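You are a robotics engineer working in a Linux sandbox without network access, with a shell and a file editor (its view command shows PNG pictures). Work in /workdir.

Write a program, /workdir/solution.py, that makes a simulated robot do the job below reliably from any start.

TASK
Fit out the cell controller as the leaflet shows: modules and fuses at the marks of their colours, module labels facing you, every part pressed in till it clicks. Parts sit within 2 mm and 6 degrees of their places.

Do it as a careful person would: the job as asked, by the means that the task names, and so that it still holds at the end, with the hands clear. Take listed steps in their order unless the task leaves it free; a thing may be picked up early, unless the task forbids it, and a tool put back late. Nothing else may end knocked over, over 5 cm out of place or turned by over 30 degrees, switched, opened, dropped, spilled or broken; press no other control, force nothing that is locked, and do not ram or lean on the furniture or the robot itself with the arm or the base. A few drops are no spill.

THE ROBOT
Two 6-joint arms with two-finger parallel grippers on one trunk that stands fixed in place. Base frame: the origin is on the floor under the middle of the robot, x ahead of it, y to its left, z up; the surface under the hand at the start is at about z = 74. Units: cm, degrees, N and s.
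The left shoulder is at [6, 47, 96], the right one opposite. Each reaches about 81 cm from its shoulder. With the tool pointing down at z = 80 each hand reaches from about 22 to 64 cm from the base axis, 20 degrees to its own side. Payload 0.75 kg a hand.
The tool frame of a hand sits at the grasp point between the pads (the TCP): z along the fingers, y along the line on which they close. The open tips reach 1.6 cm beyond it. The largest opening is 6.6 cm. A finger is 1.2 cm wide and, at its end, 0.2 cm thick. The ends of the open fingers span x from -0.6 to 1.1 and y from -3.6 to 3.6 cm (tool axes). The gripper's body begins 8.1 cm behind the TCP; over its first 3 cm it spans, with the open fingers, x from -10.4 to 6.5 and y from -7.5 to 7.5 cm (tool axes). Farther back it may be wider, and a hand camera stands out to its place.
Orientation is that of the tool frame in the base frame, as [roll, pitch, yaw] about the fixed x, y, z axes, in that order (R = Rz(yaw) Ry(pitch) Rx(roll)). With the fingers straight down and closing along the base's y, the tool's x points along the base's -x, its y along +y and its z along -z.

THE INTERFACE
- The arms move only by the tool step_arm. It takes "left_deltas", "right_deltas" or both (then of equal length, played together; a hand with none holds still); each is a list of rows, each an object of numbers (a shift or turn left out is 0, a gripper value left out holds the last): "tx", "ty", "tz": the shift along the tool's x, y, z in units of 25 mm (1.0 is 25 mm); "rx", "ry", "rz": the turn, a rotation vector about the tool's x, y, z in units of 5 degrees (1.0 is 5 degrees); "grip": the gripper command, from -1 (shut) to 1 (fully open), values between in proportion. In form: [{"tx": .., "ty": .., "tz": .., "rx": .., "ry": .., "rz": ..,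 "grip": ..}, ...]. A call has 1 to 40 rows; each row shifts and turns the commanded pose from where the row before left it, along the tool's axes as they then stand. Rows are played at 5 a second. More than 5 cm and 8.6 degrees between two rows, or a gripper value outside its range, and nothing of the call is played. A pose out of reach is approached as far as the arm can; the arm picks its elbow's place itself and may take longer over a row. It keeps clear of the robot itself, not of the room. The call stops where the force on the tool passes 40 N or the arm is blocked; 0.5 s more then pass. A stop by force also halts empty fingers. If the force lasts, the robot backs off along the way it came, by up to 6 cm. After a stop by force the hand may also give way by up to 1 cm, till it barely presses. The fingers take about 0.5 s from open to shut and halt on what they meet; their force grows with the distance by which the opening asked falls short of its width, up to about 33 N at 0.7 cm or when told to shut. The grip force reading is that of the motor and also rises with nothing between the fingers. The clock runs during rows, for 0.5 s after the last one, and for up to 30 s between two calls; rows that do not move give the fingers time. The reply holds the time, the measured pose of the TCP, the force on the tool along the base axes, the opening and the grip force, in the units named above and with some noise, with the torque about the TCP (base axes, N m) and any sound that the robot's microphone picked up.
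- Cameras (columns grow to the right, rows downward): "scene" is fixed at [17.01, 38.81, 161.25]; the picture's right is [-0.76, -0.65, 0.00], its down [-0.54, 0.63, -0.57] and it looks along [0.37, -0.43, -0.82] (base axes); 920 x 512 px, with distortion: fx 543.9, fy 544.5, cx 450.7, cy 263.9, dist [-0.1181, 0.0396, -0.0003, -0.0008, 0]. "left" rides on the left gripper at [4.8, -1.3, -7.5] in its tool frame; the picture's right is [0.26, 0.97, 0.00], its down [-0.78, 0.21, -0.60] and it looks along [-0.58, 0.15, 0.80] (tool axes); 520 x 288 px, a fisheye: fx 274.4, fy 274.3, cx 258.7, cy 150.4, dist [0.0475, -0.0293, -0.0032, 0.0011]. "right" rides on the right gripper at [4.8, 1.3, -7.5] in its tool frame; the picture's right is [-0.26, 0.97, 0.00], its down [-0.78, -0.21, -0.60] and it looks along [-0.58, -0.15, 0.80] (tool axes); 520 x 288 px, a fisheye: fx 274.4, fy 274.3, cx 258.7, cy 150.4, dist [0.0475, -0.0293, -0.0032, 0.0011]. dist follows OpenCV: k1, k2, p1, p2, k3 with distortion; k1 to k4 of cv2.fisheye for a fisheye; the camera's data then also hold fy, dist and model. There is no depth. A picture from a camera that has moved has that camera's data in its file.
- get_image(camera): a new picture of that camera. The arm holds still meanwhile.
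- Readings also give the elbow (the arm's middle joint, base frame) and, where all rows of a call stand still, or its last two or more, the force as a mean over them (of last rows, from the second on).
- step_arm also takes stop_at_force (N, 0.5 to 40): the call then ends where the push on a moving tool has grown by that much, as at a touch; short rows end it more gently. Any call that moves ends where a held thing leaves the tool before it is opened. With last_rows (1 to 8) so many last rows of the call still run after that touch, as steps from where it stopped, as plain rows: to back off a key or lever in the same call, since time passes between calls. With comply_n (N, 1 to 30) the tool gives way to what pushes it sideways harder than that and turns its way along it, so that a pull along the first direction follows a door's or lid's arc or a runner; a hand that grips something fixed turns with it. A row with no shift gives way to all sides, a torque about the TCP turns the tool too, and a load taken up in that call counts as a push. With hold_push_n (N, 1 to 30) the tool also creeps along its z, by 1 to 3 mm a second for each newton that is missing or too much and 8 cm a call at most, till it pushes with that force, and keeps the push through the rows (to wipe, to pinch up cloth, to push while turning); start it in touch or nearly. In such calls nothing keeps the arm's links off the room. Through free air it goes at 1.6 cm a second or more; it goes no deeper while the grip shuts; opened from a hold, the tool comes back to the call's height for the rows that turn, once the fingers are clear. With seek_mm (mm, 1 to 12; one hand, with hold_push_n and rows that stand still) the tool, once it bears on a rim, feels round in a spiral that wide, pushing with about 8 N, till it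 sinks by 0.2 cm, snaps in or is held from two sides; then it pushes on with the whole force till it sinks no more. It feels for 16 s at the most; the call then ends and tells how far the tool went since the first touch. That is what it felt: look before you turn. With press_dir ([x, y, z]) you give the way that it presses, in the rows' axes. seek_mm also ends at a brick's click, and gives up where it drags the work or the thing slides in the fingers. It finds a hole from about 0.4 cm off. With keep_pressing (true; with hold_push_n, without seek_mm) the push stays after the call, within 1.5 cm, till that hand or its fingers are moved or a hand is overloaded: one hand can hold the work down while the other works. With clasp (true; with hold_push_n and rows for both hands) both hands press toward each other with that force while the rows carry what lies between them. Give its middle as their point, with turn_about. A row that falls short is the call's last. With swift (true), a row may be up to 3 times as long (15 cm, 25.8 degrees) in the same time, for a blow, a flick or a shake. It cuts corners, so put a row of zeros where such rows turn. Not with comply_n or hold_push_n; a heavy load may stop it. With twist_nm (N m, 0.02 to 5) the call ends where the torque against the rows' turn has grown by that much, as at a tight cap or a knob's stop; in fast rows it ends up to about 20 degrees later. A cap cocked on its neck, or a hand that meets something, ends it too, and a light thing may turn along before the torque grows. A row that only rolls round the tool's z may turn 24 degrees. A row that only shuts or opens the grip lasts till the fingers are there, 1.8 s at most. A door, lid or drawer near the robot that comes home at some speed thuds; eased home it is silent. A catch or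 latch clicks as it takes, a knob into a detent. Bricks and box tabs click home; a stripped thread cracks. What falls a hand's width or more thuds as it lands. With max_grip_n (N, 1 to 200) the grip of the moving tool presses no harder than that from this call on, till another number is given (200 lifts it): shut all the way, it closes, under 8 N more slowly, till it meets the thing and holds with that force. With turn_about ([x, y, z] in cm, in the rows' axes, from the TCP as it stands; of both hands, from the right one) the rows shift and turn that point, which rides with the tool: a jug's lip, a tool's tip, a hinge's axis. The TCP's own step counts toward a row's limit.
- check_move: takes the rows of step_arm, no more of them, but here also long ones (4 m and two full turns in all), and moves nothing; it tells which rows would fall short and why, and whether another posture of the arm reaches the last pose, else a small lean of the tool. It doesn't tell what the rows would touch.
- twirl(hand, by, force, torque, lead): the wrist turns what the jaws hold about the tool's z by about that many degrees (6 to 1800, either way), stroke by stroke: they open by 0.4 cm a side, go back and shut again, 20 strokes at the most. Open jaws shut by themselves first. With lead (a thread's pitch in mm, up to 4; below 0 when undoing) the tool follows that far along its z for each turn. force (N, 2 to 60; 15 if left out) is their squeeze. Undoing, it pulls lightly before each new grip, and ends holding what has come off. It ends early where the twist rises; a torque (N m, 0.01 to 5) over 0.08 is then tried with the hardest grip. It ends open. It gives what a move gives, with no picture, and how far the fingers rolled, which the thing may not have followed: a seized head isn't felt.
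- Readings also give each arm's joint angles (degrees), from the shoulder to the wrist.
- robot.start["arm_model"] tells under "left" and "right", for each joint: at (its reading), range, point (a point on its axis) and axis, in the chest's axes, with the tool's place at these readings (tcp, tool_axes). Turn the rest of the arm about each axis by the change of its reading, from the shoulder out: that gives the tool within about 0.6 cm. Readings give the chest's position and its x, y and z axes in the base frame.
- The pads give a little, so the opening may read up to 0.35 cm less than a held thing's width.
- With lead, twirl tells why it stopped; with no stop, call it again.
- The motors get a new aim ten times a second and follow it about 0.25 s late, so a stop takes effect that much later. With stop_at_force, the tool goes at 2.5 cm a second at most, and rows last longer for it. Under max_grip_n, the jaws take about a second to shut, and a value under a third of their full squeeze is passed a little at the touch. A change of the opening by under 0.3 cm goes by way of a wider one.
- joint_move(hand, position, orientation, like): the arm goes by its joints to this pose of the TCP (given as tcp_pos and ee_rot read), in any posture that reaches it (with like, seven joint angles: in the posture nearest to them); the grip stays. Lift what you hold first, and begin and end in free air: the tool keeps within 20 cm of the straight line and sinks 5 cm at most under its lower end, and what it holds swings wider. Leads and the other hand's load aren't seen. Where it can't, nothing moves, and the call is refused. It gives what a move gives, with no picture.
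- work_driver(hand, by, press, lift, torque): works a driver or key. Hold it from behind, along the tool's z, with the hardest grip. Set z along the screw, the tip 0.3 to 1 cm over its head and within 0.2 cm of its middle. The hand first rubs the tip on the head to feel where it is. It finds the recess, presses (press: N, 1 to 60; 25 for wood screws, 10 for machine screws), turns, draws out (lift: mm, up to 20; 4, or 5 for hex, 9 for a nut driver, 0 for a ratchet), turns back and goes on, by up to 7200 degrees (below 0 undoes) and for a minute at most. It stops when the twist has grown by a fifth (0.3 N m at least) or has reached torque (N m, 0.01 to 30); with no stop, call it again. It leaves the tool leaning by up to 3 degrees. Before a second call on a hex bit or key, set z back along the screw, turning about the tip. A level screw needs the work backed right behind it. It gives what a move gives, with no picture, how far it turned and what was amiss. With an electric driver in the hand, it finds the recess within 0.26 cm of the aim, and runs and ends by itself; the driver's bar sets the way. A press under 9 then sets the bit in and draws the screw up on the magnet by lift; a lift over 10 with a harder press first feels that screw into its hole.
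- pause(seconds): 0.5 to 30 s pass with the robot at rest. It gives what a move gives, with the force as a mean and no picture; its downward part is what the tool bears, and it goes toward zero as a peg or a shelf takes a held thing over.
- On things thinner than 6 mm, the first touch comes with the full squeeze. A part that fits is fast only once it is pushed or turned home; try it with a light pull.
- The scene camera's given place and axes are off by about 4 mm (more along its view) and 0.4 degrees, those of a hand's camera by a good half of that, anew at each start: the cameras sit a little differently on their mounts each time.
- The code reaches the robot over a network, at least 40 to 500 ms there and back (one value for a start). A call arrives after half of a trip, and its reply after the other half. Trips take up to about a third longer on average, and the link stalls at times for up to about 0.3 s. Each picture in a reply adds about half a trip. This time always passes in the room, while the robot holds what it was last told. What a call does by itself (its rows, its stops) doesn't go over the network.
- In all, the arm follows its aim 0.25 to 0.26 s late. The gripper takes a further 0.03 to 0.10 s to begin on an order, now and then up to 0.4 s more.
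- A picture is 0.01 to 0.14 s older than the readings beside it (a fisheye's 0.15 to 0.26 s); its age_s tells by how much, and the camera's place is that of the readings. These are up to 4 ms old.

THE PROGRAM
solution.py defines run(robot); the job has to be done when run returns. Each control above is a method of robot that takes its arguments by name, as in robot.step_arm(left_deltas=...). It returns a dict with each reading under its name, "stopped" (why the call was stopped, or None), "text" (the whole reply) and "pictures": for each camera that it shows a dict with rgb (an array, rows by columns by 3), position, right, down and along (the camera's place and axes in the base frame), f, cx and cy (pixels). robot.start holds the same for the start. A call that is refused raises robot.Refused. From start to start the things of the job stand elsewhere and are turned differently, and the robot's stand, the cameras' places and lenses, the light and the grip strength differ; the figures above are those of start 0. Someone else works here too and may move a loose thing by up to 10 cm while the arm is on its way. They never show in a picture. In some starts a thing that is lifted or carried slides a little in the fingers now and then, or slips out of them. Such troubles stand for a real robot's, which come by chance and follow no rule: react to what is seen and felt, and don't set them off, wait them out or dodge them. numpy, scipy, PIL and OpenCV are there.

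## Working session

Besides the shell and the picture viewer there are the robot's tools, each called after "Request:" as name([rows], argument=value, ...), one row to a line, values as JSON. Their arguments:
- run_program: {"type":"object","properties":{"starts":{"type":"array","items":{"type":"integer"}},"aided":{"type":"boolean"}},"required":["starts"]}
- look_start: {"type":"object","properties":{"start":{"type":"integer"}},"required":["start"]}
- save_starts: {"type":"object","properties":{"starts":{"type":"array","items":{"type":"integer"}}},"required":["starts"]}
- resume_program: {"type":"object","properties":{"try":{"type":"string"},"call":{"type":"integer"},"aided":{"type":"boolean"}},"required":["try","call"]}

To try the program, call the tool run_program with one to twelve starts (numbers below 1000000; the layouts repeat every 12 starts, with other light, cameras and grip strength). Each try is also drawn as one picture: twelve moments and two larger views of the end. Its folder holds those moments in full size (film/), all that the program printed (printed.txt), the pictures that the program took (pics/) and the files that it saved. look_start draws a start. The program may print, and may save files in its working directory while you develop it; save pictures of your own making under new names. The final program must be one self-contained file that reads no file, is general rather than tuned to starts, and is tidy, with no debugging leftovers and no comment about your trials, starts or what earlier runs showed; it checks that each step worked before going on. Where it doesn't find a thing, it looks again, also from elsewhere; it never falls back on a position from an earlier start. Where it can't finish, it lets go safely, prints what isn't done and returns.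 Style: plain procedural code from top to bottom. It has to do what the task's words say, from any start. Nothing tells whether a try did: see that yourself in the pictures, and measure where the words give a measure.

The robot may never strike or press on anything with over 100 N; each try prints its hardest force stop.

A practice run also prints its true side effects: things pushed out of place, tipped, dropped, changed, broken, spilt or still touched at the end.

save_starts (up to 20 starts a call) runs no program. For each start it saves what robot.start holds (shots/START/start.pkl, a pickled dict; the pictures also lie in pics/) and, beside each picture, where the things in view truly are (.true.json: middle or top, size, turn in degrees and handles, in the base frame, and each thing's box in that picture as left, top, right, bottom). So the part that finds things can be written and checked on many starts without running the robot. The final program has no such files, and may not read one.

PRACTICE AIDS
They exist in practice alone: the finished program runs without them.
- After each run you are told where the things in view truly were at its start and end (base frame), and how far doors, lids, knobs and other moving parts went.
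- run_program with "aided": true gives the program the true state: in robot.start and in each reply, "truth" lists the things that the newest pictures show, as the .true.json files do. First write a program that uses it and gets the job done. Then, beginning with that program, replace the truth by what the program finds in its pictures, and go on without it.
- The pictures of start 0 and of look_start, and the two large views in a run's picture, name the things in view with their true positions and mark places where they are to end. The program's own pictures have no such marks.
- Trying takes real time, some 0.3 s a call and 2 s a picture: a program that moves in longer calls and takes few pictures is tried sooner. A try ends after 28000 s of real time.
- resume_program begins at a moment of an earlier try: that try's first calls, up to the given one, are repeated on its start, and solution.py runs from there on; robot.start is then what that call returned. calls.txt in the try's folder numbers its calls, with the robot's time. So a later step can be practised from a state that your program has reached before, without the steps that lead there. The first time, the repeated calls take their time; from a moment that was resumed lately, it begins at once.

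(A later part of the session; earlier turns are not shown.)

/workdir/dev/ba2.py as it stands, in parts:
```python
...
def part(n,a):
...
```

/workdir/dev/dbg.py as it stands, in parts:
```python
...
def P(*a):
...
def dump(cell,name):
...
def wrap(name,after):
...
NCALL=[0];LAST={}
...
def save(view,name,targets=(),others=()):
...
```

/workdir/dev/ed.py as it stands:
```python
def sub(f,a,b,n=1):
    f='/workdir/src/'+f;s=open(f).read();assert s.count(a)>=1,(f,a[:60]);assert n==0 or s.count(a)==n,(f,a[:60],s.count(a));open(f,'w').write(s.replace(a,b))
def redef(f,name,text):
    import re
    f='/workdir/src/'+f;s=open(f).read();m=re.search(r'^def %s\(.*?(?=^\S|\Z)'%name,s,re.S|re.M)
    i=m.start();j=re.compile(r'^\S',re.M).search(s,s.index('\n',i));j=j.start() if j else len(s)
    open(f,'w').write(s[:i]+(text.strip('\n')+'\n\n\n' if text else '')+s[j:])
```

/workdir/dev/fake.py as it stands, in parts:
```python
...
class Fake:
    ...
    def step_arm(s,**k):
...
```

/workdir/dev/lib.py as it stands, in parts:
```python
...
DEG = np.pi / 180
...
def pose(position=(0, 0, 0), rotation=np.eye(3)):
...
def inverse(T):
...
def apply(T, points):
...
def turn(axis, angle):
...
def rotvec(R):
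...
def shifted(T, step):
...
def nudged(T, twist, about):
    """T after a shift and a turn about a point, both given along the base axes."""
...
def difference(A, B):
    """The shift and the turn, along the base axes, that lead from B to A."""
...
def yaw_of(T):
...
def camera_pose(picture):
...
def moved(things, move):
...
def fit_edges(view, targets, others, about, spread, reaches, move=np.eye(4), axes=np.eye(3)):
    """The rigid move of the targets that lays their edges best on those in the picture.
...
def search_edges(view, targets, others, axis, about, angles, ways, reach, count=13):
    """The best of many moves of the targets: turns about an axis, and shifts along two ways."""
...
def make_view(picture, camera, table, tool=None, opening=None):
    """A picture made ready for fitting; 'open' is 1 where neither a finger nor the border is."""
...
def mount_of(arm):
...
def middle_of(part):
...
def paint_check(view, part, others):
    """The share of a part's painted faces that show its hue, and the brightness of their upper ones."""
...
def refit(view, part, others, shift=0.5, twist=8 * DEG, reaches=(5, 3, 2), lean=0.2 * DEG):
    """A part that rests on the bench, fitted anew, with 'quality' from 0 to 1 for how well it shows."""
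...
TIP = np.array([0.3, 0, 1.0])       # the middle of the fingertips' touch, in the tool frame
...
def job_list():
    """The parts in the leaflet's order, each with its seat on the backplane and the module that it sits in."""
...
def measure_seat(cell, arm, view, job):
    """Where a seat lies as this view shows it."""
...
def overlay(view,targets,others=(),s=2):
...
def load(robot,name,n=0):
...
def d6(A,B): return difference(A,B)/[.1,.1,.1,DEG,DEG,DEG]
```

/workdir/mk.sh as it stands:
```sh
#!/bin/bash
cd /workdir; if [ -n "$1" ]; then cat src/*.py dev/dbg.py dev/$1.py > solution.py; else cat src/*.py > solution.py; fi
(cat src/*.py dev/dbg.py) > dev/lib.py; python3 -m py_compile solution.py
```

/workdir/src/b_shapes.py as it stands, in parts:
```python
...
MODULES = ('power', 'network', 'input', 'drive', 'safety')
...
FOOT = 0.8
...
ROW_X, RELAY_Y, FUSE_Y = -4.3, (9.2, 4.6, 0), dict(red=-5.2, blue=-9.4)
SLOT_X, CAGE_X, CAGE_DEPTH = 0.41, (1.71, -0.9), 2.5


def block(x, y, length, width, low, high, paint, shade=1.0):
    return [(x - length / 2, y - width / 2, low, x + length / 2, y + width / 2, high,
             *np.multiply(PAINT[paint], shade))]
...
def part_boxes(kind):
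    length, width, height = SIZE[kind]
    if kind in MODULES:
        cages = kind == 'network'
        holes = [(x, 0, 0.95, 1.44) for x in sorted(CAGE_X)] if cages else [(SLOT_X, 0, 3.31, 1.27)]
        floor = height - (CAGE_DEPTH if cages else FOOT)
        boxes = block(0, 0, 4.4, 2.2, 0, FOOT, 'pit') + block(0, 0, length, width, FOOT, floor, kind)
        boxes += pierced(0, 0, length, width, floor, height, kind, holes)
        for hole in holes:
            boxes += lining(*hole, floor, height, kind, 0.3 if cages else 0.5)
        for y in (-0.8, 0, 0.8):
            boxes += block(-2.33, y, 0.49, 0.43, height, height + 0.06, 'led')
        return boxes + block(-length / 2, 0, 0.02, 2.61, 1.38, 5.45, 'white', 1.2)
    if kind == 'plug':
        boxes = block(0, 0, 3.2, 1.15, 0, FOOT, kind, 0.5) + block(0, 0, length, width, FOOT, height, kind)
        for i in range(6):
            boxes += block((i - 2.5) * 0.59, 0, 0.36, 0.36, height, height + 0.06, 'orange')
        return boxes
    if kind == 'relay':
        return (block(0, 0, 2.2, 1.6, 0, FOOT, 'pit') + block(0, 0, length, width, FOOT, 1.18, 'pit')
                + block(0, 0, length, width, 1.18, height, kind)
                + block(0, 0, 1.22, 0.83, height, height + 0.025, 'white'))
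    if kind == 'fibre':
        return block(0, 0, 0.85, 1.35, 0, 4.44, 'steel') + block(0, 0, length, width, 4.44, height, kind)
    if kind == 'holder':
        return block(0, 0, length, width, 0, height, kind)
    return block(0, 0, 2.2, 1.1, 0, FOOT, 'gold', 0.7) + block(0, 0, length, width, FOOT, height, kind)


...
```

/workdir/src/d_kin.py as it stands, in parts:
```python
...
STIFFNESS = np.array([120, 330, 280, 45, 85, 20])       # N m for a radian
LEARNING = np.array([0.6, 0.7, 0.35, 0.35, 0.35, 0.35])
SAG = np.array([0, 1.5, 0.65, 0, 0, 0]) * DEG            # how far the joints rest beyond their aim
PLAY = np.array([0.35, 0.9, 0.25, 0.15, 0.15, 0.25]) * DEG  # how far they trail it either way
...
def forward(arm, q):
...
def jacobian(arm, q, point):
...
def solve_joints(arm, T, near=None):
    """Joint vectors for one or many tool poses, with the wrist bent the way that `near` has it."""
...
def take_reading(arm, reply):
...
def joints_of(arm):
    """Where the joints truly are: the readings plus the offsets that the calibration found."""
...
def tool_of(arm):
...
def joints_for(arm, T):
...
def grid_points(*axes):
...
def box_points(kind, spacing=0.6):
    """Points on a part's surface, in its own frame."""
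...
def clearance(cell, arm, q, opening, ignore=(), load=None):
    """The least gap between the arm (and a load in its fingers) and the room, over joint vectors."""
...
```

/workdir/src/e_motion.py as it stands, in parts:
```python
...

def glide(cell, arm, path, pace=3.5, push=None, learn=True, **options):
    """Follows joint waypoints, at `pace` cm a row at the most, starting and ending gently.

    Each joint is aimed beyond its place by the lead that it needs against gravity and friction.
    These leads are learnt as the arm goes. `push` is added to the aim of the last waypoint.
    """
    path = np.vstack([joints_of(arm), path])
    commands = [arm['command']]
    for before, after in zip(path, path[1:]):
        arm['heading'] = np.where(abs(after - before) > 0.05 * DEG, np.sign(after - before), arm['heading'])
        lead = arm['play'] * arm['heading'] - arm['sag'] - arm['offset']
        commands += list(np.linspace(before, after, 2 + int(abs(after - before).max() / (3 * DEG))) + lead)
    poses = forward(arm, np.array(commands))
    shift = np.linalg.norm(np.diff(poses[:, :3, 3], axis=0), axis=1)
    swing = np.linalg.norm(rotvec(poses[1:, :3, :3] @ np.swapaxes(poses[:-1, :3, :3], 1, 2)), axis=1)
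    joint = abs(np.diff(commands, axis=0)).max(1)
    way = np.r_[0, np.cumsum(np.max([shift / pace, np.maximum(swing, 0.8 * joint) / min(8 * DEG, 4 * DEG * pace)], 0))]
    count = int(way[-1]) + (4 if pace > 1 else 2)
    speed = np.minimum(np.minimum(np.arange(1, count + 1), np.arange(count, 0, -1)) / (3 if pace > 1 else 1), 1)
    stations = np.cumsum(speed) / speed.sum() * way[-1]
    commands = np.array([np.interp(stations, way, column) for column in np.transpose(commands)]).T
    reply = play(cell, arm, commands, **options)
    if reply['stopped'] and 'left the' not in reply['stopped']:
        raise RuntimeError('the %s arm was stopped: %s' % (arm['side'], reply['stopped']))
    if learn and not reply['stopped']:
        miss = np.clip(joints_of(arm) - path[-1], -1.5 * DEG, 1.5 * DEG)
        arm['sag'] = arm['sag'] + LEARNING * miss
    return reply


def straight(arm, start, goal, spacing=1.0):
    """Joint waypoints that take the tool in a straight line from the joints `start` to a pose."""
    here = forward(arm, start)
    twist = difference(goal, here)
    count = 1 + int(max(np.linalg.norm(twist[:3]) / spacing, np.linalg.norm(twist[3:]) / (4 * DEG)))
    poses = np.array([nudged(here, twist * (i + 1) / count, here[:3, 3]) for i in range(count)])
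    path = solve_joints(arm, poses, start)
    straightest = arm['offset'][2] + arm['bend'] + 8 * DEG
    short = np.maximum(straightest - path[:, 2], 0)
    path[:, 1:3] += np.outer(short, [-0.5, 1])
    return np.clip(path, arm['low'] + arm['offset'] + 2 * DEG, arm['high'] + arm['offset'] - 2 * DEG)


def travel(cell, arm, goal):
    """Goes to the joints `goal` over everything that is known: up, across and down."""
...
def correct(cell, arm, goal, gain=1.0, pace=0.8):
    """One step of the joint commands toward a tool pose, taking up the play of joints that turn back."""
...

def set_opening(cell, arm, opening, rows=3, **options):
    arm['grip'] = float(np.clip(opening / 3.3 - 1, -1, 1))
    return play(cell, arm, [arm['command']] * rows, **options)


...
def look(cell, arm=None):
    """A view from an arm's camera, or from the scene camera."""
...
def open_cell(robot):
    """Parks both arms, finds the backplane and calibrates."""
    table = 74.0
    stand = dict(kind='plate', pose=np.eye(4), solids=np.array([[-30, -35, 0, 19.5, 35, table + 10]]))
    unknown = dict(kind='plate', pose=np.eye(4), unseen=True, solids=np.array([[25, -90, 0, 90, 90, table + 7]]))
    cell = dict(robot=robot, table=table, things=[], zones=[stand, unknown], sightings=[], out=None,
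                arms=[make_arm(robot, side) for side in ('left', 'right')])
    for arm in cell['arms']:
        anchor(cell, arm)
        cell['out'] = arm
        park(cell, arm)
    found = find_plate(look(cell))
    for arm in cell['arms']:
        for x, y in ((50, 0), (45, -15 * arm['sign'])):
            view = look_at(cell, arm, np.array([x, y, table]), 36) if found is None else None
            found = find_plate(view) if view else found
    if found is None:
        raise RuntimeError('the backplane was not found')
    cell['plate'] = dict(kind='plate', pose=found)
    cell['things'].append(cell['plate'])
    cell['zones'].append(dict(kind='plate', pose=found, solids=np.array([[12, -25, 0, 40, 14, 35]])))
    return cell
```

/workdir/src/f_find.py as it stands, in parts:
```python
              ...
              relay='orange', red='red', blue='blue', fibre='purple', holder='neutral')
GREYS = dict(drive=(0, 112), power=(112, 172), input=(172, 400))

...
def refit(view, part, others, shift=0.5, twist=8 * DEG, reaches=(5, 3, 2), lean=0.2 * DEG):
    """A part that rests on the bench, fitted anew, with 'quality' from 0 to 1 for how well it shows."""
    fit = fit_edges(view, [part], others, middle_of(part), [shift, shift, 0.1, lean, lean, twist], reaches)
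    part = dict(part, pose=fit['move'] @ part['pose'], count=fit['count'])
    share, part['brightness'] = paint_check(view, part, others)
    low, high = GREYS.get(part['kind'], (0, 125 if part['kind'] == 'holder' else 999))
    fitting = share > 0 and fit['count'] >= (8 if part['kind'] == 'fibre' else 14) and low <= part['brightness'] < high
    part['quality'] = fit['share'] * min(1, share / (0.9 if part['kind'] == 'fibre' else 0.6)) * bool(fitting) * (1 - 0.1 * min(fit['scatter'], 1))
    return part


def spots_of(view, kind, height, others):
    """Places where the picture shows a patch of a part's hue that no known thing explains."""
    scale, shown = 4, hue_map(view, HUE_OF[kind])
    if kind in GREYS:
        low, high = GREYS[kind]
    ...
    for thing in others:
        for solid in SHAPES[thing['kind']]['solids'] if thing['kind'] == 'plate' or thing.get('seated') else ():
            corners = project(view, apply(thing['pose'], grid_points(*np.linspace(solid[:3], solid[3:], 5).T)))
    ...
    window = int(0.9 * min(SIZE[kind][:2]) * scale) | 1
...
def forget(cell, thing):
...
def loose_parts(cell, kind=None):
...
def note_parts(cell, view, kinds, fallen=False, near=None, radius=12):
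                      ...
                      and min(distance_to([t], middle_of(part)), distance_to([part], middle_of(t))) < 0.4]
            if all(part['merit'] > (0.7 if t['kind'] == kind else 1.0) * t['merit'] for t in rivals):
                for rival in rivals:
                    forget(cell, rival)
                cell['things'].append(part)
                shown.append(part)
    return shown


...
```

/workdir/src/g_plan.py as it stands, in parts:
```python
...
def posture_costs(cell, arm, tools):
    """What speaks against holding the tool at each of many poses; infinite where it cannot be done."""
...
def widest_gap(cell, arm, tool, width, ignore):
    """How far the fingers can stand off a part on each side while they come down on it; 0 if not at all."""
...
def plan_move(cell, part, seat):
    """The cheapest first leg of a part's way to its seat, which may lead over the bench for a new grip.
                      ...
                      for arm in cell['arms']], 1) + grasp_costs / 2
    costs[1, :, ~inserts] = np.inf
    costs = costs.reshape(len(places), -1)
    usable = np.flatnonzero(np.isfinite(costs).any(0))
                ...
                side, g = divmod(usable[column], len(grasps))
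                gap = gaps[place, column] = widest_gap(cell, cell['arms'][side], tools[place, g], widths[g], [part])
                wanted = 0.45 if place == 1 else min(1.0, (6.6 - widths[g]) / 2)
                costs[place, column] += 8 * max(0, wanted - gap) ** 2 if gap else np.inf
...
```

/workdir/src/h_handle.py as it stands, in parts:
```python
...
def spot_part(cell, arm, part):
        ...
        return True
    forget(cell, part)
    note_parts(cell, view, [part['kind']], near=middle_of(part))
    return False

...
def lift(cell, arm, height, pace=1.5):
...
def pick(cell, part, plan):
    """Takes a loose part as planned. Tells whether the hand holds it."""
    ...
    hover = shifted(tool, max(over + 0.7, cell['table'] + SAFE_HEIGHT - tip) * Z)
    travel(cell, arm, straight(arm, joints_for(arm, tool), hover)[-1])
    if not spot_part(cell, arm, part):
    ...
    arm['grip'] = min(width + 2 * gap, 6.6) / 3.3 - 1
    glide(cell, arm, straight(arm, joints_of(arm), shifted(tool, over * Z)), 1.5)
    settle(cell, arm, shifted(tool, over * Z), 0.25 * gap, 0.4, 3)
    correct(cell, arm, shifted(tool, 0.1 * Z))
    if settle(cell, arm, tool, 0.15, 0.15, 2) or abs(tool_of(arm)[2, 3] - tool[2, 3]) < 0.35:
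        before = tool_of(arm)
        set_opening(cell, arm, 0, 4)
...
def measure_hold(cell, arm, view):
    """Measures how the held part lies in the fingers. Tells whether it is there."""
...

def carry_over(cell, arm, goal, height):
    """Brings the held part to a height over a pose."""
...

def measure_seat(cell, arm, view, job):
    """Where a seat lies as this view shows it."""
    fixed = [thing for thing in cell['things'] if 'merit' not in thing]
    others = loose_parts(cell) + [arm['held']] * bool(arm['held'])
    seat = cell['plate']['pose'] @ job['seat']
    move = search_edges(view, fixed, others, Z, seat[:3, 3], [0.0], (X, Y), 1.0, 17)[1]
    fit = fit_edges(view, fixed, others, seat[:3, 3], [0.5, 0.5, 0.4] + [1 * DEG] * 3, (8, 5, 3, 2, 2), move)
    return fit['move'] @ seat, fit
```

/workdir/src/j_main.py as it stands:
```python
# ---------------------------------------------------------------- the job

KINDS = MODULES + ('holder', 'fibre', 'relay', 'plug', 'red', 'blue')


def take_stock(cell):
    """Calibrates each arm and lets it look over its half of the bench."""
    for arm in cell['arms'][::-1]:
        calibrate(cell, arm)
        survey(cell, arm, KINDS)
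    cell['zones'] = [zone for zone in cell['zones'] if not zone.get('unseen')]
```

```bash
cd /workdir/dev && cat > z.py <<'E'
from lib import *
from mont import mont
cell=pickle.load(open('../runs/013_start4/cell115.pkl','rb'));arm=cell['arms'][0];part=arm['held']
v=pickle.load(open('../runs/013_start4/end.pkl','rb'));tool=v['camera']@inverse(mount_of(arm));v=make_view(v,v['camera'],cell['table'],tool,2.95)
part['pose']=tool@part['in_hand']
f=fit_edges(v,[part],cell['things'],apply(tool,TIP),[.3,.15,.3,DEG,2*DEG,DEG],(10,6,4,2,2),axes=tool[:3,:3]);part['pose']=f['move']@part['pose']
s,f2=measure_seat(cell,arm,v,job_list()[0]);print(d6(part['pose'],s),f['share'],f2['share'],f2['count'])
im=overlay(v,[part]+moved([cell['plate']],f2['move']),[],5)
cv2.imwrite('../v/a.png',im[:1150,850:1850])
E
python3 z.py
```

```text
[-2.01  1.35  0.56  1.19  1.69  0.21] 0.8469387755102041 0.8854961832061069 464
```

View /workdir/v/a.png

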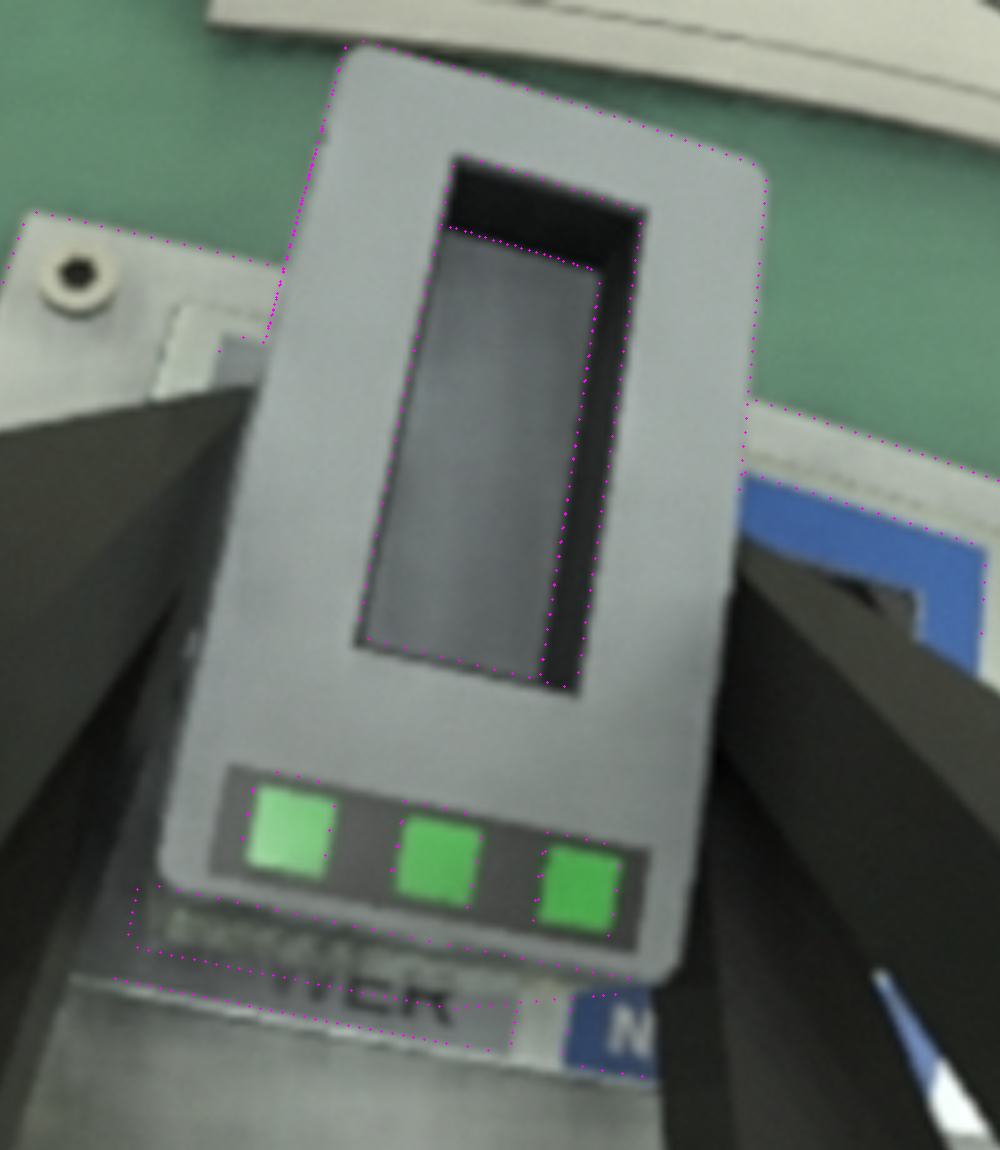

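```bash
cd /workdir && cat > src/i_insert.py <<'E'
# ---------------------------------------------------------------- inserting

def entry_pose(arm, kind, seat, tilt, beyond, depth):
    """A part's pose on its way into a socket, with the corner of its foot that is nearest the shoulder going first.

    `tilt` is the share of the full tilt, `beyond` how far that corner is aimed past the socket's two walls,
    and `depth` how far below the rim.
    """
    way, foot = np.array([-1, -arm['sign'], 0]), np.array([*FEET[kind], 0])
    lean = np.clip(0.26 / foot[:2], 4 * DEG, 9 * DEG)
    rotation = turn(np.array([-way[1] * lean[1], way[0] * lean[0], 0]), tilt)
    return seat @ pose(way * (foot / 2 + 0.05 + beyond) + (DEPTHS[kind] - depth) * Z, rotation) @ pose(-way * foot / 2)


def move_part(cell, arm, goal, pace, learn=False):
    """Takes the held part straight to a pose."""
    glide(cell, arm, straight(arm, joints_of(arm), goal @ inverse(arm['held']['in_hand'])), pace, learn=learn)


def held_pose(arm):
    return tool_of(arm) @ arm['held']['in_hand']


def sunk(arm, seat):
    """How far the lowest corner of the held part's foot is below the rim."""
    kind = arm['held']['kind']
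    corners = grid_points([-0.5, 0.5], [-0.5, 0.5], [0]) * [*FEET[kind], 0]
    return DEPTHS[kind] - apply(inverse(seat) @ held_pose(arm), corners)[:, 2].min()


def enter(cell, arm, seat, inside):
    """Sets a corner of the foot into the socket, draws it against the walls and rights the part."""
    kind = arm['held']['kind']
    near = entry_pose(arm, kind, seat, 1, -inside, -0.5)
    for _ in range(3):
        move_part(cell, arm, near, 0.8, learn=True)
        if np.hypot(*difference(held_pose(arm), near)[:2]) < 0.17:
            break
    move_part(cell, arm, entry_pose(arm, kind, seat, 1, -inside, 0.45), 0.3)
    touch = sunk(arm, seat)
    for tilt, beyond, depth in ((0.8, 0.15, 0.5), (0.65, 0.35, 0.6), (0.5, 0.55, 0.7)):
        move_part(cell, arm, entry_pose(arm, kind, seat, tilt, beyond, depth), 0.2)
        if sunk(arm, seat) > max(touch + 0.25, 0.3):
            break
    move_part(cell, arm, entry_pose(arm, kind, seat, 0, beyond / 2, 0.75), 0.25)
    move_part(cell, arm, entry_pose(arm, kind, seat, 0, -0.05, 0.9), 0.25)
    if sunk(arm, seat) < 0.35:
        return False
    if DEPTHS[kind] > 1:
        move_part(cell, arm, seat, 0.3)
    return True


def press(cell, arm, point, forces):
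    """Presses straight down on a point, harder step by step, until a click is heard."""
    rest = arm['command'].copy()
    for force in forces:
        if not cell['clicked']:
            lever = jacobian(arm, joints_of(arm), point)[2] / 100
            play(cell, arm, np.linspace(arm['command'], rest - force * lever / STIFFNESS, 4)[1:])
    play(cell, arm, np.linspace(arm['command'], rest, 3)[1:])


def let_go(cell, arm, gap):
    """Opens the fingers where the part stands and takes the hand up."""
    part = arm['held']
    glide(cell, arm, [joints_of(arm)], 0.5, learn=False)
    part['pose'], arm['held'] = held_pose(arm), None
    set_opening(cell, arm, part['width'] + 2 * gap)
    top = apply(part['pose'], box_points(part['kind']))[:, 2].max()
    lift(cell, arm, top + 2.5 - apply(tool_of(arm), TIP)[2], 0.8)
    cell['things'].append(part)


def insert(cell, arm, job, gap):
    """Puts the held part into its seat and presses it home. Tells whether it clicked."""
    part, kind = arm['held'], job['kind']
    seat = cell['plate']['pose'] @ job['seat']
    carry_over(cell, arm, entry_pose(arm, kind, seat, 1, -0.25, -1.8))
    for inside in (0.25, 0.25, 0.4, 0.15, 0.5):
        move_part(cell, arm, entry_pose(arm, kind, seat, 1, -inside, -1.1), 0.8, learn=True)
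        view = look(cell, arm)
        measure_hold(cell, arm, view)
        seat = measure_seat(cell, arm, view, job)
        cell['clicked'] = False
        if enter(cell, arm, seat, inside):
            press(cell, arm, held_pose(arm)[:3, 3], (5, 10, 16, 23))
        if cell['clicked']:
            let_go(cell, arm, gap)
            del part['merit']
            part['pose'] = cell['plate']['pose'] @ job['seat']
            return True
        lift(cell, arm, max(0, sunk(arm, seat)) + 1.8, 0.5)
    return False


def set_down(cell, arm, goal, gap):
    """Stands the held part on the bench."""
    carry_over(cell, arm, shifted(goal, 1.8 * Z))
    measure_hold(cell, arm, look(cell, arm))
    move_part(cell, arm, shifted(goal, 0.7 * Z), 0.8, learn=True)
    move_part(cell, arm, shifted(goal, -0.45 * Z), 0.3)
    part = arm['held']
    let_go(cell, arm, gap)
    part['pose'] = pose([*part['pose'][:2, 3], goal[2, 3]], goal[:3, :3])


E
cd dev && python3 - <<'E'
from ed import *
sub('b_shapes.py',"SLOT_X, CAGE_X, CAGE_DEPTH = 0.41, (1.71, -0.9), 2.5\n","""SLOT_X, CAGE_X, CAGE_DEPTH = 0.41, (1.71, -0.9), 2.5
FEET = dict({name: (4.4, 2.2) for name in MODULES}, plug=(3.2, 1.15), relay=(2.2, 1.6), red=(2.2, 1.1),
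            blue=(2.2, 1.1), fibre=(0.85, 1.35))
DEPTHS = dict({kind: FOOT for kind in FEET}, fibre=CAGE_DEPTH)
""")
sub('b_shapes.py',"""        for y in (-0.8, 0, 0.8):
            boxes += block(-2.33, y, 0.49, 0.43, height, height + 0.06, 'led')
""","""        boxes += block(-2.33, 0, 0.6, 2.4, height, height + 0.02, 'black', 1.1)
        for y in (-0.8, 0, 0.8):
            boxes += block(-2.33, y, 0.44, 0.44, height, height + 0.06, 'led')
""")
redef('h_handle.py','carry_over','''
def carry_over(cell, arm, goal):
    """Carries the held part to a pose in free air."""
    travel(cell, arm, reachable(arm, joints_for(arm, goal @ inverse(arm['held']['in_hand']))))
''')
redef('h_handle.py','measure_seat','''
def measure_seat(cell, arm, view, job):
    """Where a seat lies as this view shows it."""
    fixed = [thing for thing in cell['things'] if 'merit' not in thing]
    others = loose_parts(cell) + [arm['held']] * bool(arm['held'])
    seat = cell['plate']['pose'] @ job['seat']
    move = search_edges(view, fixed, others, Z, seat[:3, 3], [0.0], (X, Y), 1.0, 17)[1]
    fit = fit_edges(view, fixed, others, seat[:3, 3], [0.5, 0.5, 0.3] + [0.5 * DEG] * 3, (8, 5, 3, 2, 2), move)
    return fit['move'] @ seat if fit['share'] > 0.4 else seat
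''')
sub('h_handle.py',"            forget(cell, part)\n            arm['held'] = part\n","            forget(cell, part)\n            arm['held'], part['width'] = part, width\n")
sub('h_handle.py',"travel(cell, arm, straight(arm, joints_for(arm, tool), hover)[-1])","travel(cell, arm, reachable(arm, joints_for(arm, hover)))")
sub('h_handle.py',"""    glide(cell, arm, straight(arm, joints_of(arm), shifted(tool, over * Z)), 1.5)
    settle(cell, arm, shifted(tool, over * Z), 0.25 * gap, 0.4, 3)
    correct(cell, arm, shifted(tool, 0.1 * Z))
    if settle(cell, arm, tool, 0.15, 0.15, 2) or abs(tool_of(arm)[2, 3] - tool[2, 3]) < 0.35:
""","""    settle(cell, arm, shifted(tool, over * Z), 0.1 + 0.15 * gap, 0.4)
    glide(cell, arm, straight(arm, joints_of(arm), tool), 0.8, learn=False)
    if tool_of(arm)[2, 3] < tool[2, 3] + 0.6:
        settle(cell, arm, tool, 0.3, 0.2, 2)
""")
redef('e_motion.py','correct','')
redef('e_motion.py','settle','''
def settle(cell, arm, goal, sideways, upright, tries=3):
    """Goes straight to a tool pose, and again until the tool is within these distances of it."""
    for _ in range(tries):
        miss = difference(goal, tool_of(arm))
        if np.hypot(*miss[:2]) < sideways and abs(miss[2]) < upright:
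            return
        glide(cell, arm, straight(arm, joints_of(arm), goal), 1.0)
''')
redef('e_motion.py','straight','''
def reachable(arm, q):
    """Joint vectors drawn back inside the joints' ranges and from a straight elbow."""
    short = np.maximum(arm['offset'][2] + arm['bend'] + 10 * DEG - q[..., 2], 0)
    q = q + np.multiply.outer(short, [0, -0.5, 1, 0, 0, 0])
    return np.clip(q, arm['low'] + arm['offset'] + 2 * DEG, arm['high'] + arm['offset'] - 1 * DEG)


def straight(arm, start, goal, spacing=1.0):
    """Joint waypoints that take the tool in a straight line from the joints `start` to a pose."""
    here = forward(arm, start)
    twist = difference(goal, here)
    count = 1 + int(max(np.linalg.norm(twist[:3]) / spacing, np.linalg.norm(twist[3:]) / (4 * DEG)))
    poses = np.array([nudged(here, twist * (i + 1) / count, here[:3, 3]) for i in range(count)])
    return reachable(arm, solve_joints(arm, poses, start))
''')
sub('e_motion.py',"push=None, learn=True, **options)","learn=True)")
sub('e_motion.py',"These leads are learnt as the arm goes. `push` is added to the aim of the last waypoint.","These leads are learnt from moves that end in free air.")
sub('e_motion.py',"""    reply = play(cell, arm, commands, **options)
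    if reply['stopped'] and 'left the' not in reply['stopped']:
        raise RuntimeError('the %s arm was stopped: %s' % (arm['side'], reply['stopped']))
    if learn and not reply['stopped']:
        miss = np.clip(joints_of(arm) - path[-1], -1.5 * DEG, 1.5 * DEG)
        arm['sag'] = arm['sag'] + LEARNING * miss
    return reply
""","""    play(cell, arm, commands)
    if learn:
        arm['sag'] = arm['sag'] + LEARNING * np.clip(joints_of(arm) - path[-1], -1.5 * DEG, 1.5 * DEG)
""")
redef('e_motion.py','play','''
def play(cell, arm, commands):
    """Sends joint commands as rows. Notes a click, and raises an error at a stop or when the load is lost."""
    poses = forward(arm, np.array([arm['command'], *commands]))
    rows = []
    for before, after in zip(poses, poses[1:]):
        step = inverse(before) @ after
        values = np.r_[step[:3, 3] / 2.5, rotvec(step[:3, :3]) / (5 * DEG), arm['grip']]
        rows.append(dict(zip(('tx', 'ty', 'tz', 'rx', 'ry', 'rz', 'grip'), values.tolist())))
    for first in range(0, len(rows), 40):
        reply = cell['robot'].step_arm(**{arm['side'] + '_deltas': rows[first:first + 40]})
        arm['command'] = arm['read'] = np.array(commands[:first + 40][-1])
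        take_reading(arm, reply)
        cell['clicked'] |= 'snap' in reply['text']
        if reply['stopped'] or 'commanded pose is now' in reply['text']:
            arm['command'] = arm['read'].copy()
            raise RuntimeError('the %s arm was stopped: %s' % (arm['side'], reply['stopped']))
''')
redef('e_motion.py','set_opening','''
def set_opening(cell, arm, opening, rows=3):
    arm['grip'] = float(np.clip(opening / 3.3 - 1, -1, 1))
    play(cell, arm, [arm['command']] * rows)
''')
sub('e_motion.py',"sightings=[], out=None,","sightings=[], out=None, clicked=False,")
sub('f_find.py',"if thing['kind'] == 'plate' or thing.get('seated') else ()","if 'merit' not in thing else ()")
sub('g_plan.py',"""    costs[1, :, ~inserts] = np.inf
""","""    entries = [entry_pose(arm, part['kind'], seat, 1, 0, 0.3) @ grasps for arm in cell['arms']]
    for side, arm in enumerate(cell['arms']):
        tilted = posture_costs(cell, arm, entries[side])
        costs[1, side] += np.where(inserts & np.isfinite(tilted), 0, np.inf)
""")
sub('g_plan.py',"""                gap = gaps[place, column] = widest_gap(cell, cell['arms'][side], tools[place, g], widths[g], [part])
""","""                arm = cell['arms'][side]
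                gap = widest_gap(cell, arm, tools[place, g], widths[g], [part])
                if place == 1 and clearance(cell, arm, joints_for(arm, entries[side][g]), widths[g], [part]) < 0.2:
                    gap = 0.0
                gaps[place, column] = gap
""")
E
cat >> ../src/j_main.py <<'E'
def choose(cell, job):
    """The loose part that is easiest to bring to a job's seat, and the plan for it."""
    seat = cell['plate']['pose'] @ job['seat']
    plans = [(plan_move(cell, part, seat), part) for part in loose_parts(cell, job['kind'])]
    return min(((plan, part) for plan, part in plans if plan), key=lambda pair: pair[0]['cost'], default=(None, None))


def fit_part(cell, job):
    for _ in range(6):
        plan, part = choose(cell, job)
        if plan is None:
            return False
        if not pick(cell, part, plan):
            continue
        if not plan['final']:
            set_down(cell, plan['arm'], plan['goal'], plan['gaps'][1])
        else:
            return insert(cell, plan['arm'], job, plan['gaps'][1])
    return False


E
cat >> dbg.py <<'E'
def trace():
    def corner(arm,seat):
        k=arm['held']['kind'];return d6(held_pose(arm),seat)
    S={}
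    def mp(r,t,cell,arm,goal,pace,learn=False):
        if 'seat' in S and arm['held']:
            k=arm['held']['kind'];way=np.array([-1,-arm['sign'],0]);c=way*[*FEET[k],0]/2;w=apply(S['seat'],c+way*.05+DEPTHS[k]*Z)
            P('  mv',NCALL[0],'aim',((apply(goal,c)-w)*10*(way+Z)).round(1),'at',((apply(held_pose(arm),c)-w)*10*(way+Z)).round(1),'rot',d6(held_pose(arm),S['seat'])[3:].round(1),'F',arm['force'])
    wrap('move_part',mp)
    def ms(r,t,cell,arm,view,job):
        S['seat']=r;P(' seat',NCALL[0],d6(r,cell['plate']['pose']@job['seat']));mv=r@inverse(cell['plate']['pose']@job['seat'])
        save(view,f's{NCALL[0]}',[arm['held']]*bool(arm['held'])+moved([t for t in cell['things'] if 'merit' not in t],mv))
    wrap('measure_seat',ms)
    mh=measure_hold
    def mh2(cell,arm,view):
        old=arm['held']['in_hand'];f=mh(cell,arm,view);T=tool_of(arm);P(' hold',NCALL[0],round(f['share'],2),f['count'],d6(T@arm['held']['in_hand'],T@old));return f
    globals()['measure_hold']=mh2
    wrap('choose',lambda r,t,cell,job:(S.pop('seat',0),dump(cell,f'cell{NCALL[0]}.pkl'),P('CHOOSE',NCALL[0],LAST.get('t'),job['name'],round(t,1),r[0] and (r[0]['arm']['side'],r[0]['final'],round(np.arccos(min(1,-(r[1]['pose']@r[0]['grasp'])[2,2]))/DEG),r[0]['width'],np.array(r[0]['gaps']),apply(r[0]['grasp'],TIP),r[1]['pose'][:3,3],r[0]['goal'][:3,3],round(r[0]['cost'],1)))))
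    wrap('pick',lambda r,t,cell,part,plan:P(' pick',NCALL[0],r,plan['arm']['opening'],r and apply(inverse(part['in_hand']),TIP)))
    wrap('spot_part',lambda r,t,cell,arm,part:P(' spot',NCALL[0],r,part['pose'][:3,3],round(yaw_of(part['pose'])/DEG,1),round(t,1)))
    lg=let_go
    def lg2(cell,arm,gap):
        if cell['clicked'] and 'seat' in S:
            P(' seated',d6(held_pose(arm),S['seat']))
            if SEATED:
                v=look(cell,arm);v['tool']=tool_of(arm);v['opening']=arm['opening'];v['part']=dict(arm['held'],pose=held_pose(arm));v['seat']=S['seat'];save(v,f'z{NCALL[0]}_'+arm['held']['kind'])
        lg(cell,arm,gap)
    globals()['let_go']=lg2
    wrap('insert',lambda r,t,cell,arm,job,gap:(job.update(done=r),P('RESULT',job['name'],r)))
SEATED=False
E
cat > exp5.py <<'E'
SEATED=True
trace()
def run(robot):
    cell=load(robot,'009_start4/cell70.pkl',70);cell['clicked']=False
    for arm in cell['arms']: arm.update(sag=SAG,play=PLAY)
    for job in job_list():
        if not fit_part(cell,job): print('failed',job['name']);break
E
cd ..; ./mk.sh exp5; cd dev; python3 pl.py 4 5 2>&1 | grep -v arccos
```

```text
4 4 pow l45; net lnan>r55[65,45]; inp l0>r35; dri lnan>r20; saf l25>r10; fib FAIL; fib l20>r50; plu r0>l40[62,40]; plu r35; plu r20; plu r15; rel r45x[62,50]; rel r25; rel r25; red r10; blu r60xu>r10
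5 3 pow l50[64,45]; net FAIL; inp l0>r40; dri l10>r25; saf l0>r15; fib FAIL; fib l55x>r55[64,43]; plu r0>l50[63,44]; plu r40; plu r25; plu r15; rel r0>l25; rel r30[62,44]; rel r15; red r20; blu r30
```

Request:
resume_program(try="009_start4", call=70)

```text
start 4: the program ran to its end; ended at 169 s after 2 calls; force stops 0; side effects: none; picture: runs/014_start4/film.png
truly, at the start (base frame, cm): power module middle [42.1, 14.3, 77.0], turned -82.0 degrees; terminal plug middle [42.6, -21.2, 75.3], turned -81.0 degrees; network module middle [49.1, 23.7, 77.0], turned -74.0 degrees; input module middle [38.9, 24.3, 77.0], turned -60.0 degrees; terminal plug middle [46.9, -26.8, 75.3], turned -73.0 degrees; drive module middle [50.7, 14.0, 77.0], turned -79.0 degrees; terminal plug middle [45.3, -32.5, 75.3], turned -110.0 degrees; safety module middle [63.1, 14.4, 77.0], turned -90.0 degrees; terminal plug middle [44.4, -40.2, 75.3], turned -117.0 degrees; fibre transceiver middle [65.9, 23.6, 77.0], turned -90.0 degrees; fibre transceiver middle [65.9, 19.6, 77.0], turned -90.0 degrees; relay middle [54.6, -22.2, 76.0], turned -57.0 degrees; relay middle [57.3, -28.9, 76.0], turned -87.0 degrees; relay middle [54.5, -37.3, 76.0], turned -114.0 degrees; plug-in fuse middle [63.5, -21.7, 75.3], turned -117.0 degrees; plug-in fuse middle [52.0, -28.7, 75.3], turned -113.0 degrees
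truly, at the end (base frame, cm): power module middle [42.1, 14.3, 77.0], turned -82.0 degrees; terminal plug middle [42.6, -21.2, 75.3], turned -81.0 degrees; network module middle [49.1, 23.7, 77.0], turned -74.0 degrees; input module middle [38.9, 24.3, 77.0], turned -60.0 degrees; terminal plug middle [46.9, -26.8, 75.3], turned -73.0 degrees; drive module middle [50.7, 14.0, 77.0], turned -79.0 degrees; terminal plug middle [45.3, -32.5, 75.3], turned -110.0 degrees; safety module middle [63.1, 14.4, 77.0], turned -90.0 degrees; terminal plug middle [44.4, -40.2, 75.3], turned -117.0 degrees; fibre transceiver middle [65.9, 23.6, 77.0], turned -90.0 degrees; fibre transceiver middle [65.9, 19.6, 77.0], turned -90.0 degrees; relay middle [54.6, -22.2, 76.0], turned -57.0 degrees; relay middle [57.3, -28.9, 76.0], turned -87.0 degrees; relay middle [54.5, -37.3, 76.0], turned -114.0 degrees; plug-in fuse middle [63.5, -21.7, 75.3], turned -117.0 degrees; plug-in fuse middle [52.0, -28.7, 75.3], turned -113.0 degrees
failed power module
```

```bash
cd /workdir/runs/014_start4 && cat out.txt | cut -c1-200 | head -120
```

```text
CHOOSE 70 None power module 0.1 ('left', True, 45, np.float64(2.98), array([1., 1.]), array([0. , 0. , 4.8]), array([42.02, 14.44, 73.98]), array([58.89,  3.43, 75.33]), np.float64(1.9))
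 spot 72 False [42.02 14.44 73.98] 7.4 0.3
 pick 72 False 5.92 False
CHOOSE 72 168.1 power module 0.0 None
```

```bash
cd /workdir/dev && ls ../runs/014_start4/pics && cat > z.py <<'E'
from lib import *
from mont import mont
import json,glob
def getview(run,n,side,cell,opening):
    f=glob.glob(f'../runs/{run}/pics/*_{side}.png');f=sorted(f)[n];j=json.load(open(f[:-3]+'json'));p=dict(j,rgb=cv2.imread(f)[:,:,::-1].copy())
    arm=cell['arms'][side=='right'];arm['read']=solve_joints(arm,camera_pose(p)@inverse(arm['mount']),arm['read']);T=tool_of(arm)
    return make_view(p,T@mount_of(arm),cell['table'],T,opening)
cell=pickle.load(open('../runs/014_start4/cell70.pkl','rb'));v=getview('014_start4',-1,'left',cell,5.92)
part=loose_parts(cell,'power')[0];others=[t for t in cell['things'] if t is not part]
move = search_edges(v, [part], others, Z, middle_of(part), np.arange(-8, 9, 4) * DEG, (X, Y), 1.0, 17)[1]
a=refit(v,moved([part],move)[0],others);print({k:a[k] for k in('quality','count','brightness')},paint_check(v,a,others))
cv2.imwrite('../v/a.png',overlay(v,[a],others,2))
E
python3 z.py
```

```text
092_left.json
092_left.png
094_left.json
094_left.png
{'quality': np.float64(0.0), 'count': 323, 'brightness': np.float64(172.71851570629426)} (np.float32(1.0), np.float64(172.71851570629426))
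```

View /workdir/v/a.png

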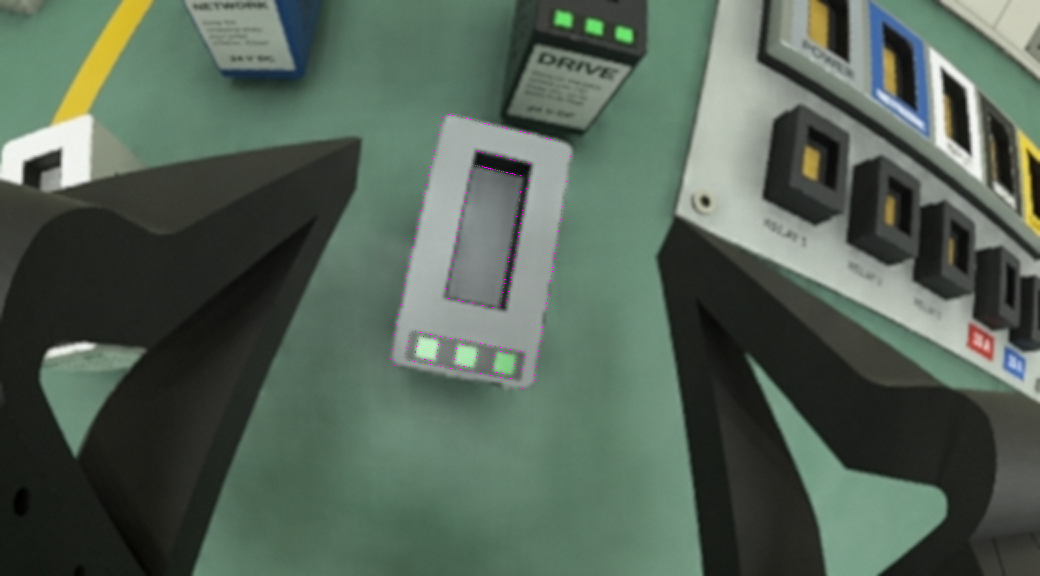

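```bash
cd /workdir/dev && python3 - <<'E'
from ed import *
sub('f_find.py',"GREYS = dict(drive=(0, 112), power=(112, 172), input=(172, 400))","GREYS = dict(drive=(0, 125), holder=(0, 125), power=(100, 400), input=(100, 400))\nPALE = ('power', 'input')")
sub('f_find.py',"""    low, high = GREYS.get(part['kind'], (0, 125 if part['kind'] == 'holder' else 999))
    fitting = share > 0 and fit['count'] >= (8 if part['kind'] == 'fibre' else 14) and low <= part['brightness'] < high
    part['quality'] = fit['share'] * min(1, share / (0.9 if part['kind'] == 'fibre' else 0.6)) * bool(fitting) * (1 - 0.1 * min(fit['scatter'], 1))
""","""    low, high = GREYS.get(part['kind'], (0, 999))
    least_count, full_share = (8, 0.9) if part['kind'] == 'fibre' else (14, 0.6)
    part['quality'] = 0.0
    if share > 0 and fit['count'] >= least_count and low <= part['brightness'] < high:
        part['quality'] = fit['share'] * min(1, share / full_share) * (1 - 0.1 * fit['scatter'])
""")
sub('f_find.py',"""            if all(part['merit'] > (0.7 if t['kind'] == kind else 1.0) * t['merit'] for t in rivals):
                for rival in rivals:
                    forget(cell, rival)
                cell['things'].append(part)
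                shown.append(part)
    return shown
""","""            twins = [t for t in rivals if t['kind'] == kind or {t['kind'], kind} == set(PALE)]
            part['shades'] = twins[0]['shades'] if twins else []
            part['shades'].append(part['brightness'])
            if all(part['merit'] > (0.7 if any(t is twin for twin in twins) else 1.0) * t['merit'] for t in rivals):
                for rival in rivals:
                    forget(cell, rival)
                cell['things'].append(part)
                shown.append(part)
    name_pale_modules(cell)
    return shown


def name_pale_modules(cell):
    \"\"\"The grey and the white module differ in brightness alone, which is surest in comparison.\"\"\"
    pale = sorted((t for t in loose_parts(cell) if t['kind'] in PALE), key=lambda t: np.median(t['shades']))
    missing = [kind for kind in PALE if not any(t['kind'] == kind and 'merit' not in t for t in cell['things'])]
    for rank, thing in enumerate(pale):
        thing['kind'] = missing[rank] if len(pale) == len(missing) else PALE[int(np.median(thing['shades']) > 180)]
""")
sub('j_main.py',"KINDS = MODULES + ('holder', 'fibre', 'relay', 'plug', 'red', 'blue')","KINDS = ('power', 'network', 'drive', 'safety', 'holder', 'fibre', 'relay', 'plug', 'red', 'blue')")
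E
cat >> dbg.py <<'E'
def getview(run,n,side,cell,opening):
    import json,glob
    f=glob.glob(f'/workdir/runs/{run}/pics/*_{side}.png');f=sorted(f)[n] if n<0 else [x for x in f if int(x.split('/')[-1].split('_')[0])==n][0];j=json.load(open(f[:-3]+'json'));p=dict(j,rgb=cv2.imread(f)[:,:,::-1].copy())
    arm=cell['arms'][side=='right'];arm['read']=solve_joints(arm,camera_pose(p)@inverse(arm['mount']),arm['read']);T=tool_of(arm)
    return make_view(p,T@mount_of(arm),cell['table'],T,opening)
E
sed -i "s/    for job in job_list():/    for t in loose_parts(cell): t['shades']=[t['brightness']]\n    for job in job_list():/" exp5.py; cd ..; ./mk.sh exp5
```

```text
(no output)
```

Request:
resume_program(try="009_start4", call=70)

```text
start 4: the program ran to its end; ended at 580 s after 177 calls; force stops 0; side effects: none; picture: runs/015_start4/film.png
truly, at the start (base frame, cm): power module middle [42.1, 14.3, 77.0], turned -82.0 degrees; terminal plug middle [42.6, -21.2, 75.3], turned -81.0 degrees; network module middle [49.1, 23.7, 77.0], turned -74.0 degrees; input module middle [38.9, 24.3, 77.0], turned -60.0 degrees; terminal plug middle [46.9, -26.8, 75.3], turned -73.0 degrees; drive module middle [50.7, 14.0, 77.0], turned -79.0 degrees; terminal plug middle [45.3, -32.5, 75.3], turned -110.0 degrees; safety module middle [63.1, 14.4, 77.0], turned -90.0 degrees; terminal plug middle [44.4, -40.2, 75.3], turned -117.0 degrees; fibre transceiver middle [65.9, 23.6, 77.0], turned -90.0 degrees; fibre transceiver middle [65.9, 19.6, 77.0], turned -90.0 degrees; relay middle [54.6, -22.2, 76.0], turned -57.0 degrees; relay middle [57.3, -28.9, 76.0], turned -87.0 degrees; relay middle [54.5, -37.3, 76.0], turned -114.0 degrees; plug-in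 fuse middle [63.5, -21.7, 75.3], turned -117.0 degrees; plug-in fuse middle [52.0, -28.7, 75.3], turned -113.0 degrees
truly, at the end (base frame, cm): power module middle [58.9, 3.2, 78.3], turned -90.0 degrees; terminal plug middle [42.6, -21.2, 75.3], turned -81.0 degrees; network module middle [58.9, -1.4, 78.5], turned -91.0 degrees; input module middle [58.9, -6.0, 78.5], turned -91.0 degrees; terminal plug middle [46.9, -26.8, 75.3], turned -73.0 degrees; drive module middle [58.9, -10.6, 78.4], turned -90.0 degrees; terminal plug middle [45.3, -32.5, 75.3], turned -110.0 degrees; safety module middle [58.9, -15.2, 78.4], turned -90.0 degrees; terminal plug middle [44.4, -40.2, 75.3], turned -117.0 degrees; fibre transceiver middle [65.9, 23.6, 77.0], turned -90.0 degrees; fibre transceiver middle [65.9, 19.6, 77.0], turned -90.0 degrees; relay middle [54.6, -22.2, 76.0], turned -57.0 degrees; relay middle [57.3, -28.9, 76.0], turned -87.0 degrees; relay middle [54.5, -37.3, 76.0], turned -114.0 degrees; plug-in fuse middle [63.5, -21.7, 75.3], turned -117.0 degrees; plug-in fuse middle [52.0, -28.7, 75.3], turned -113.0 degrees
failed rear transceiver
```

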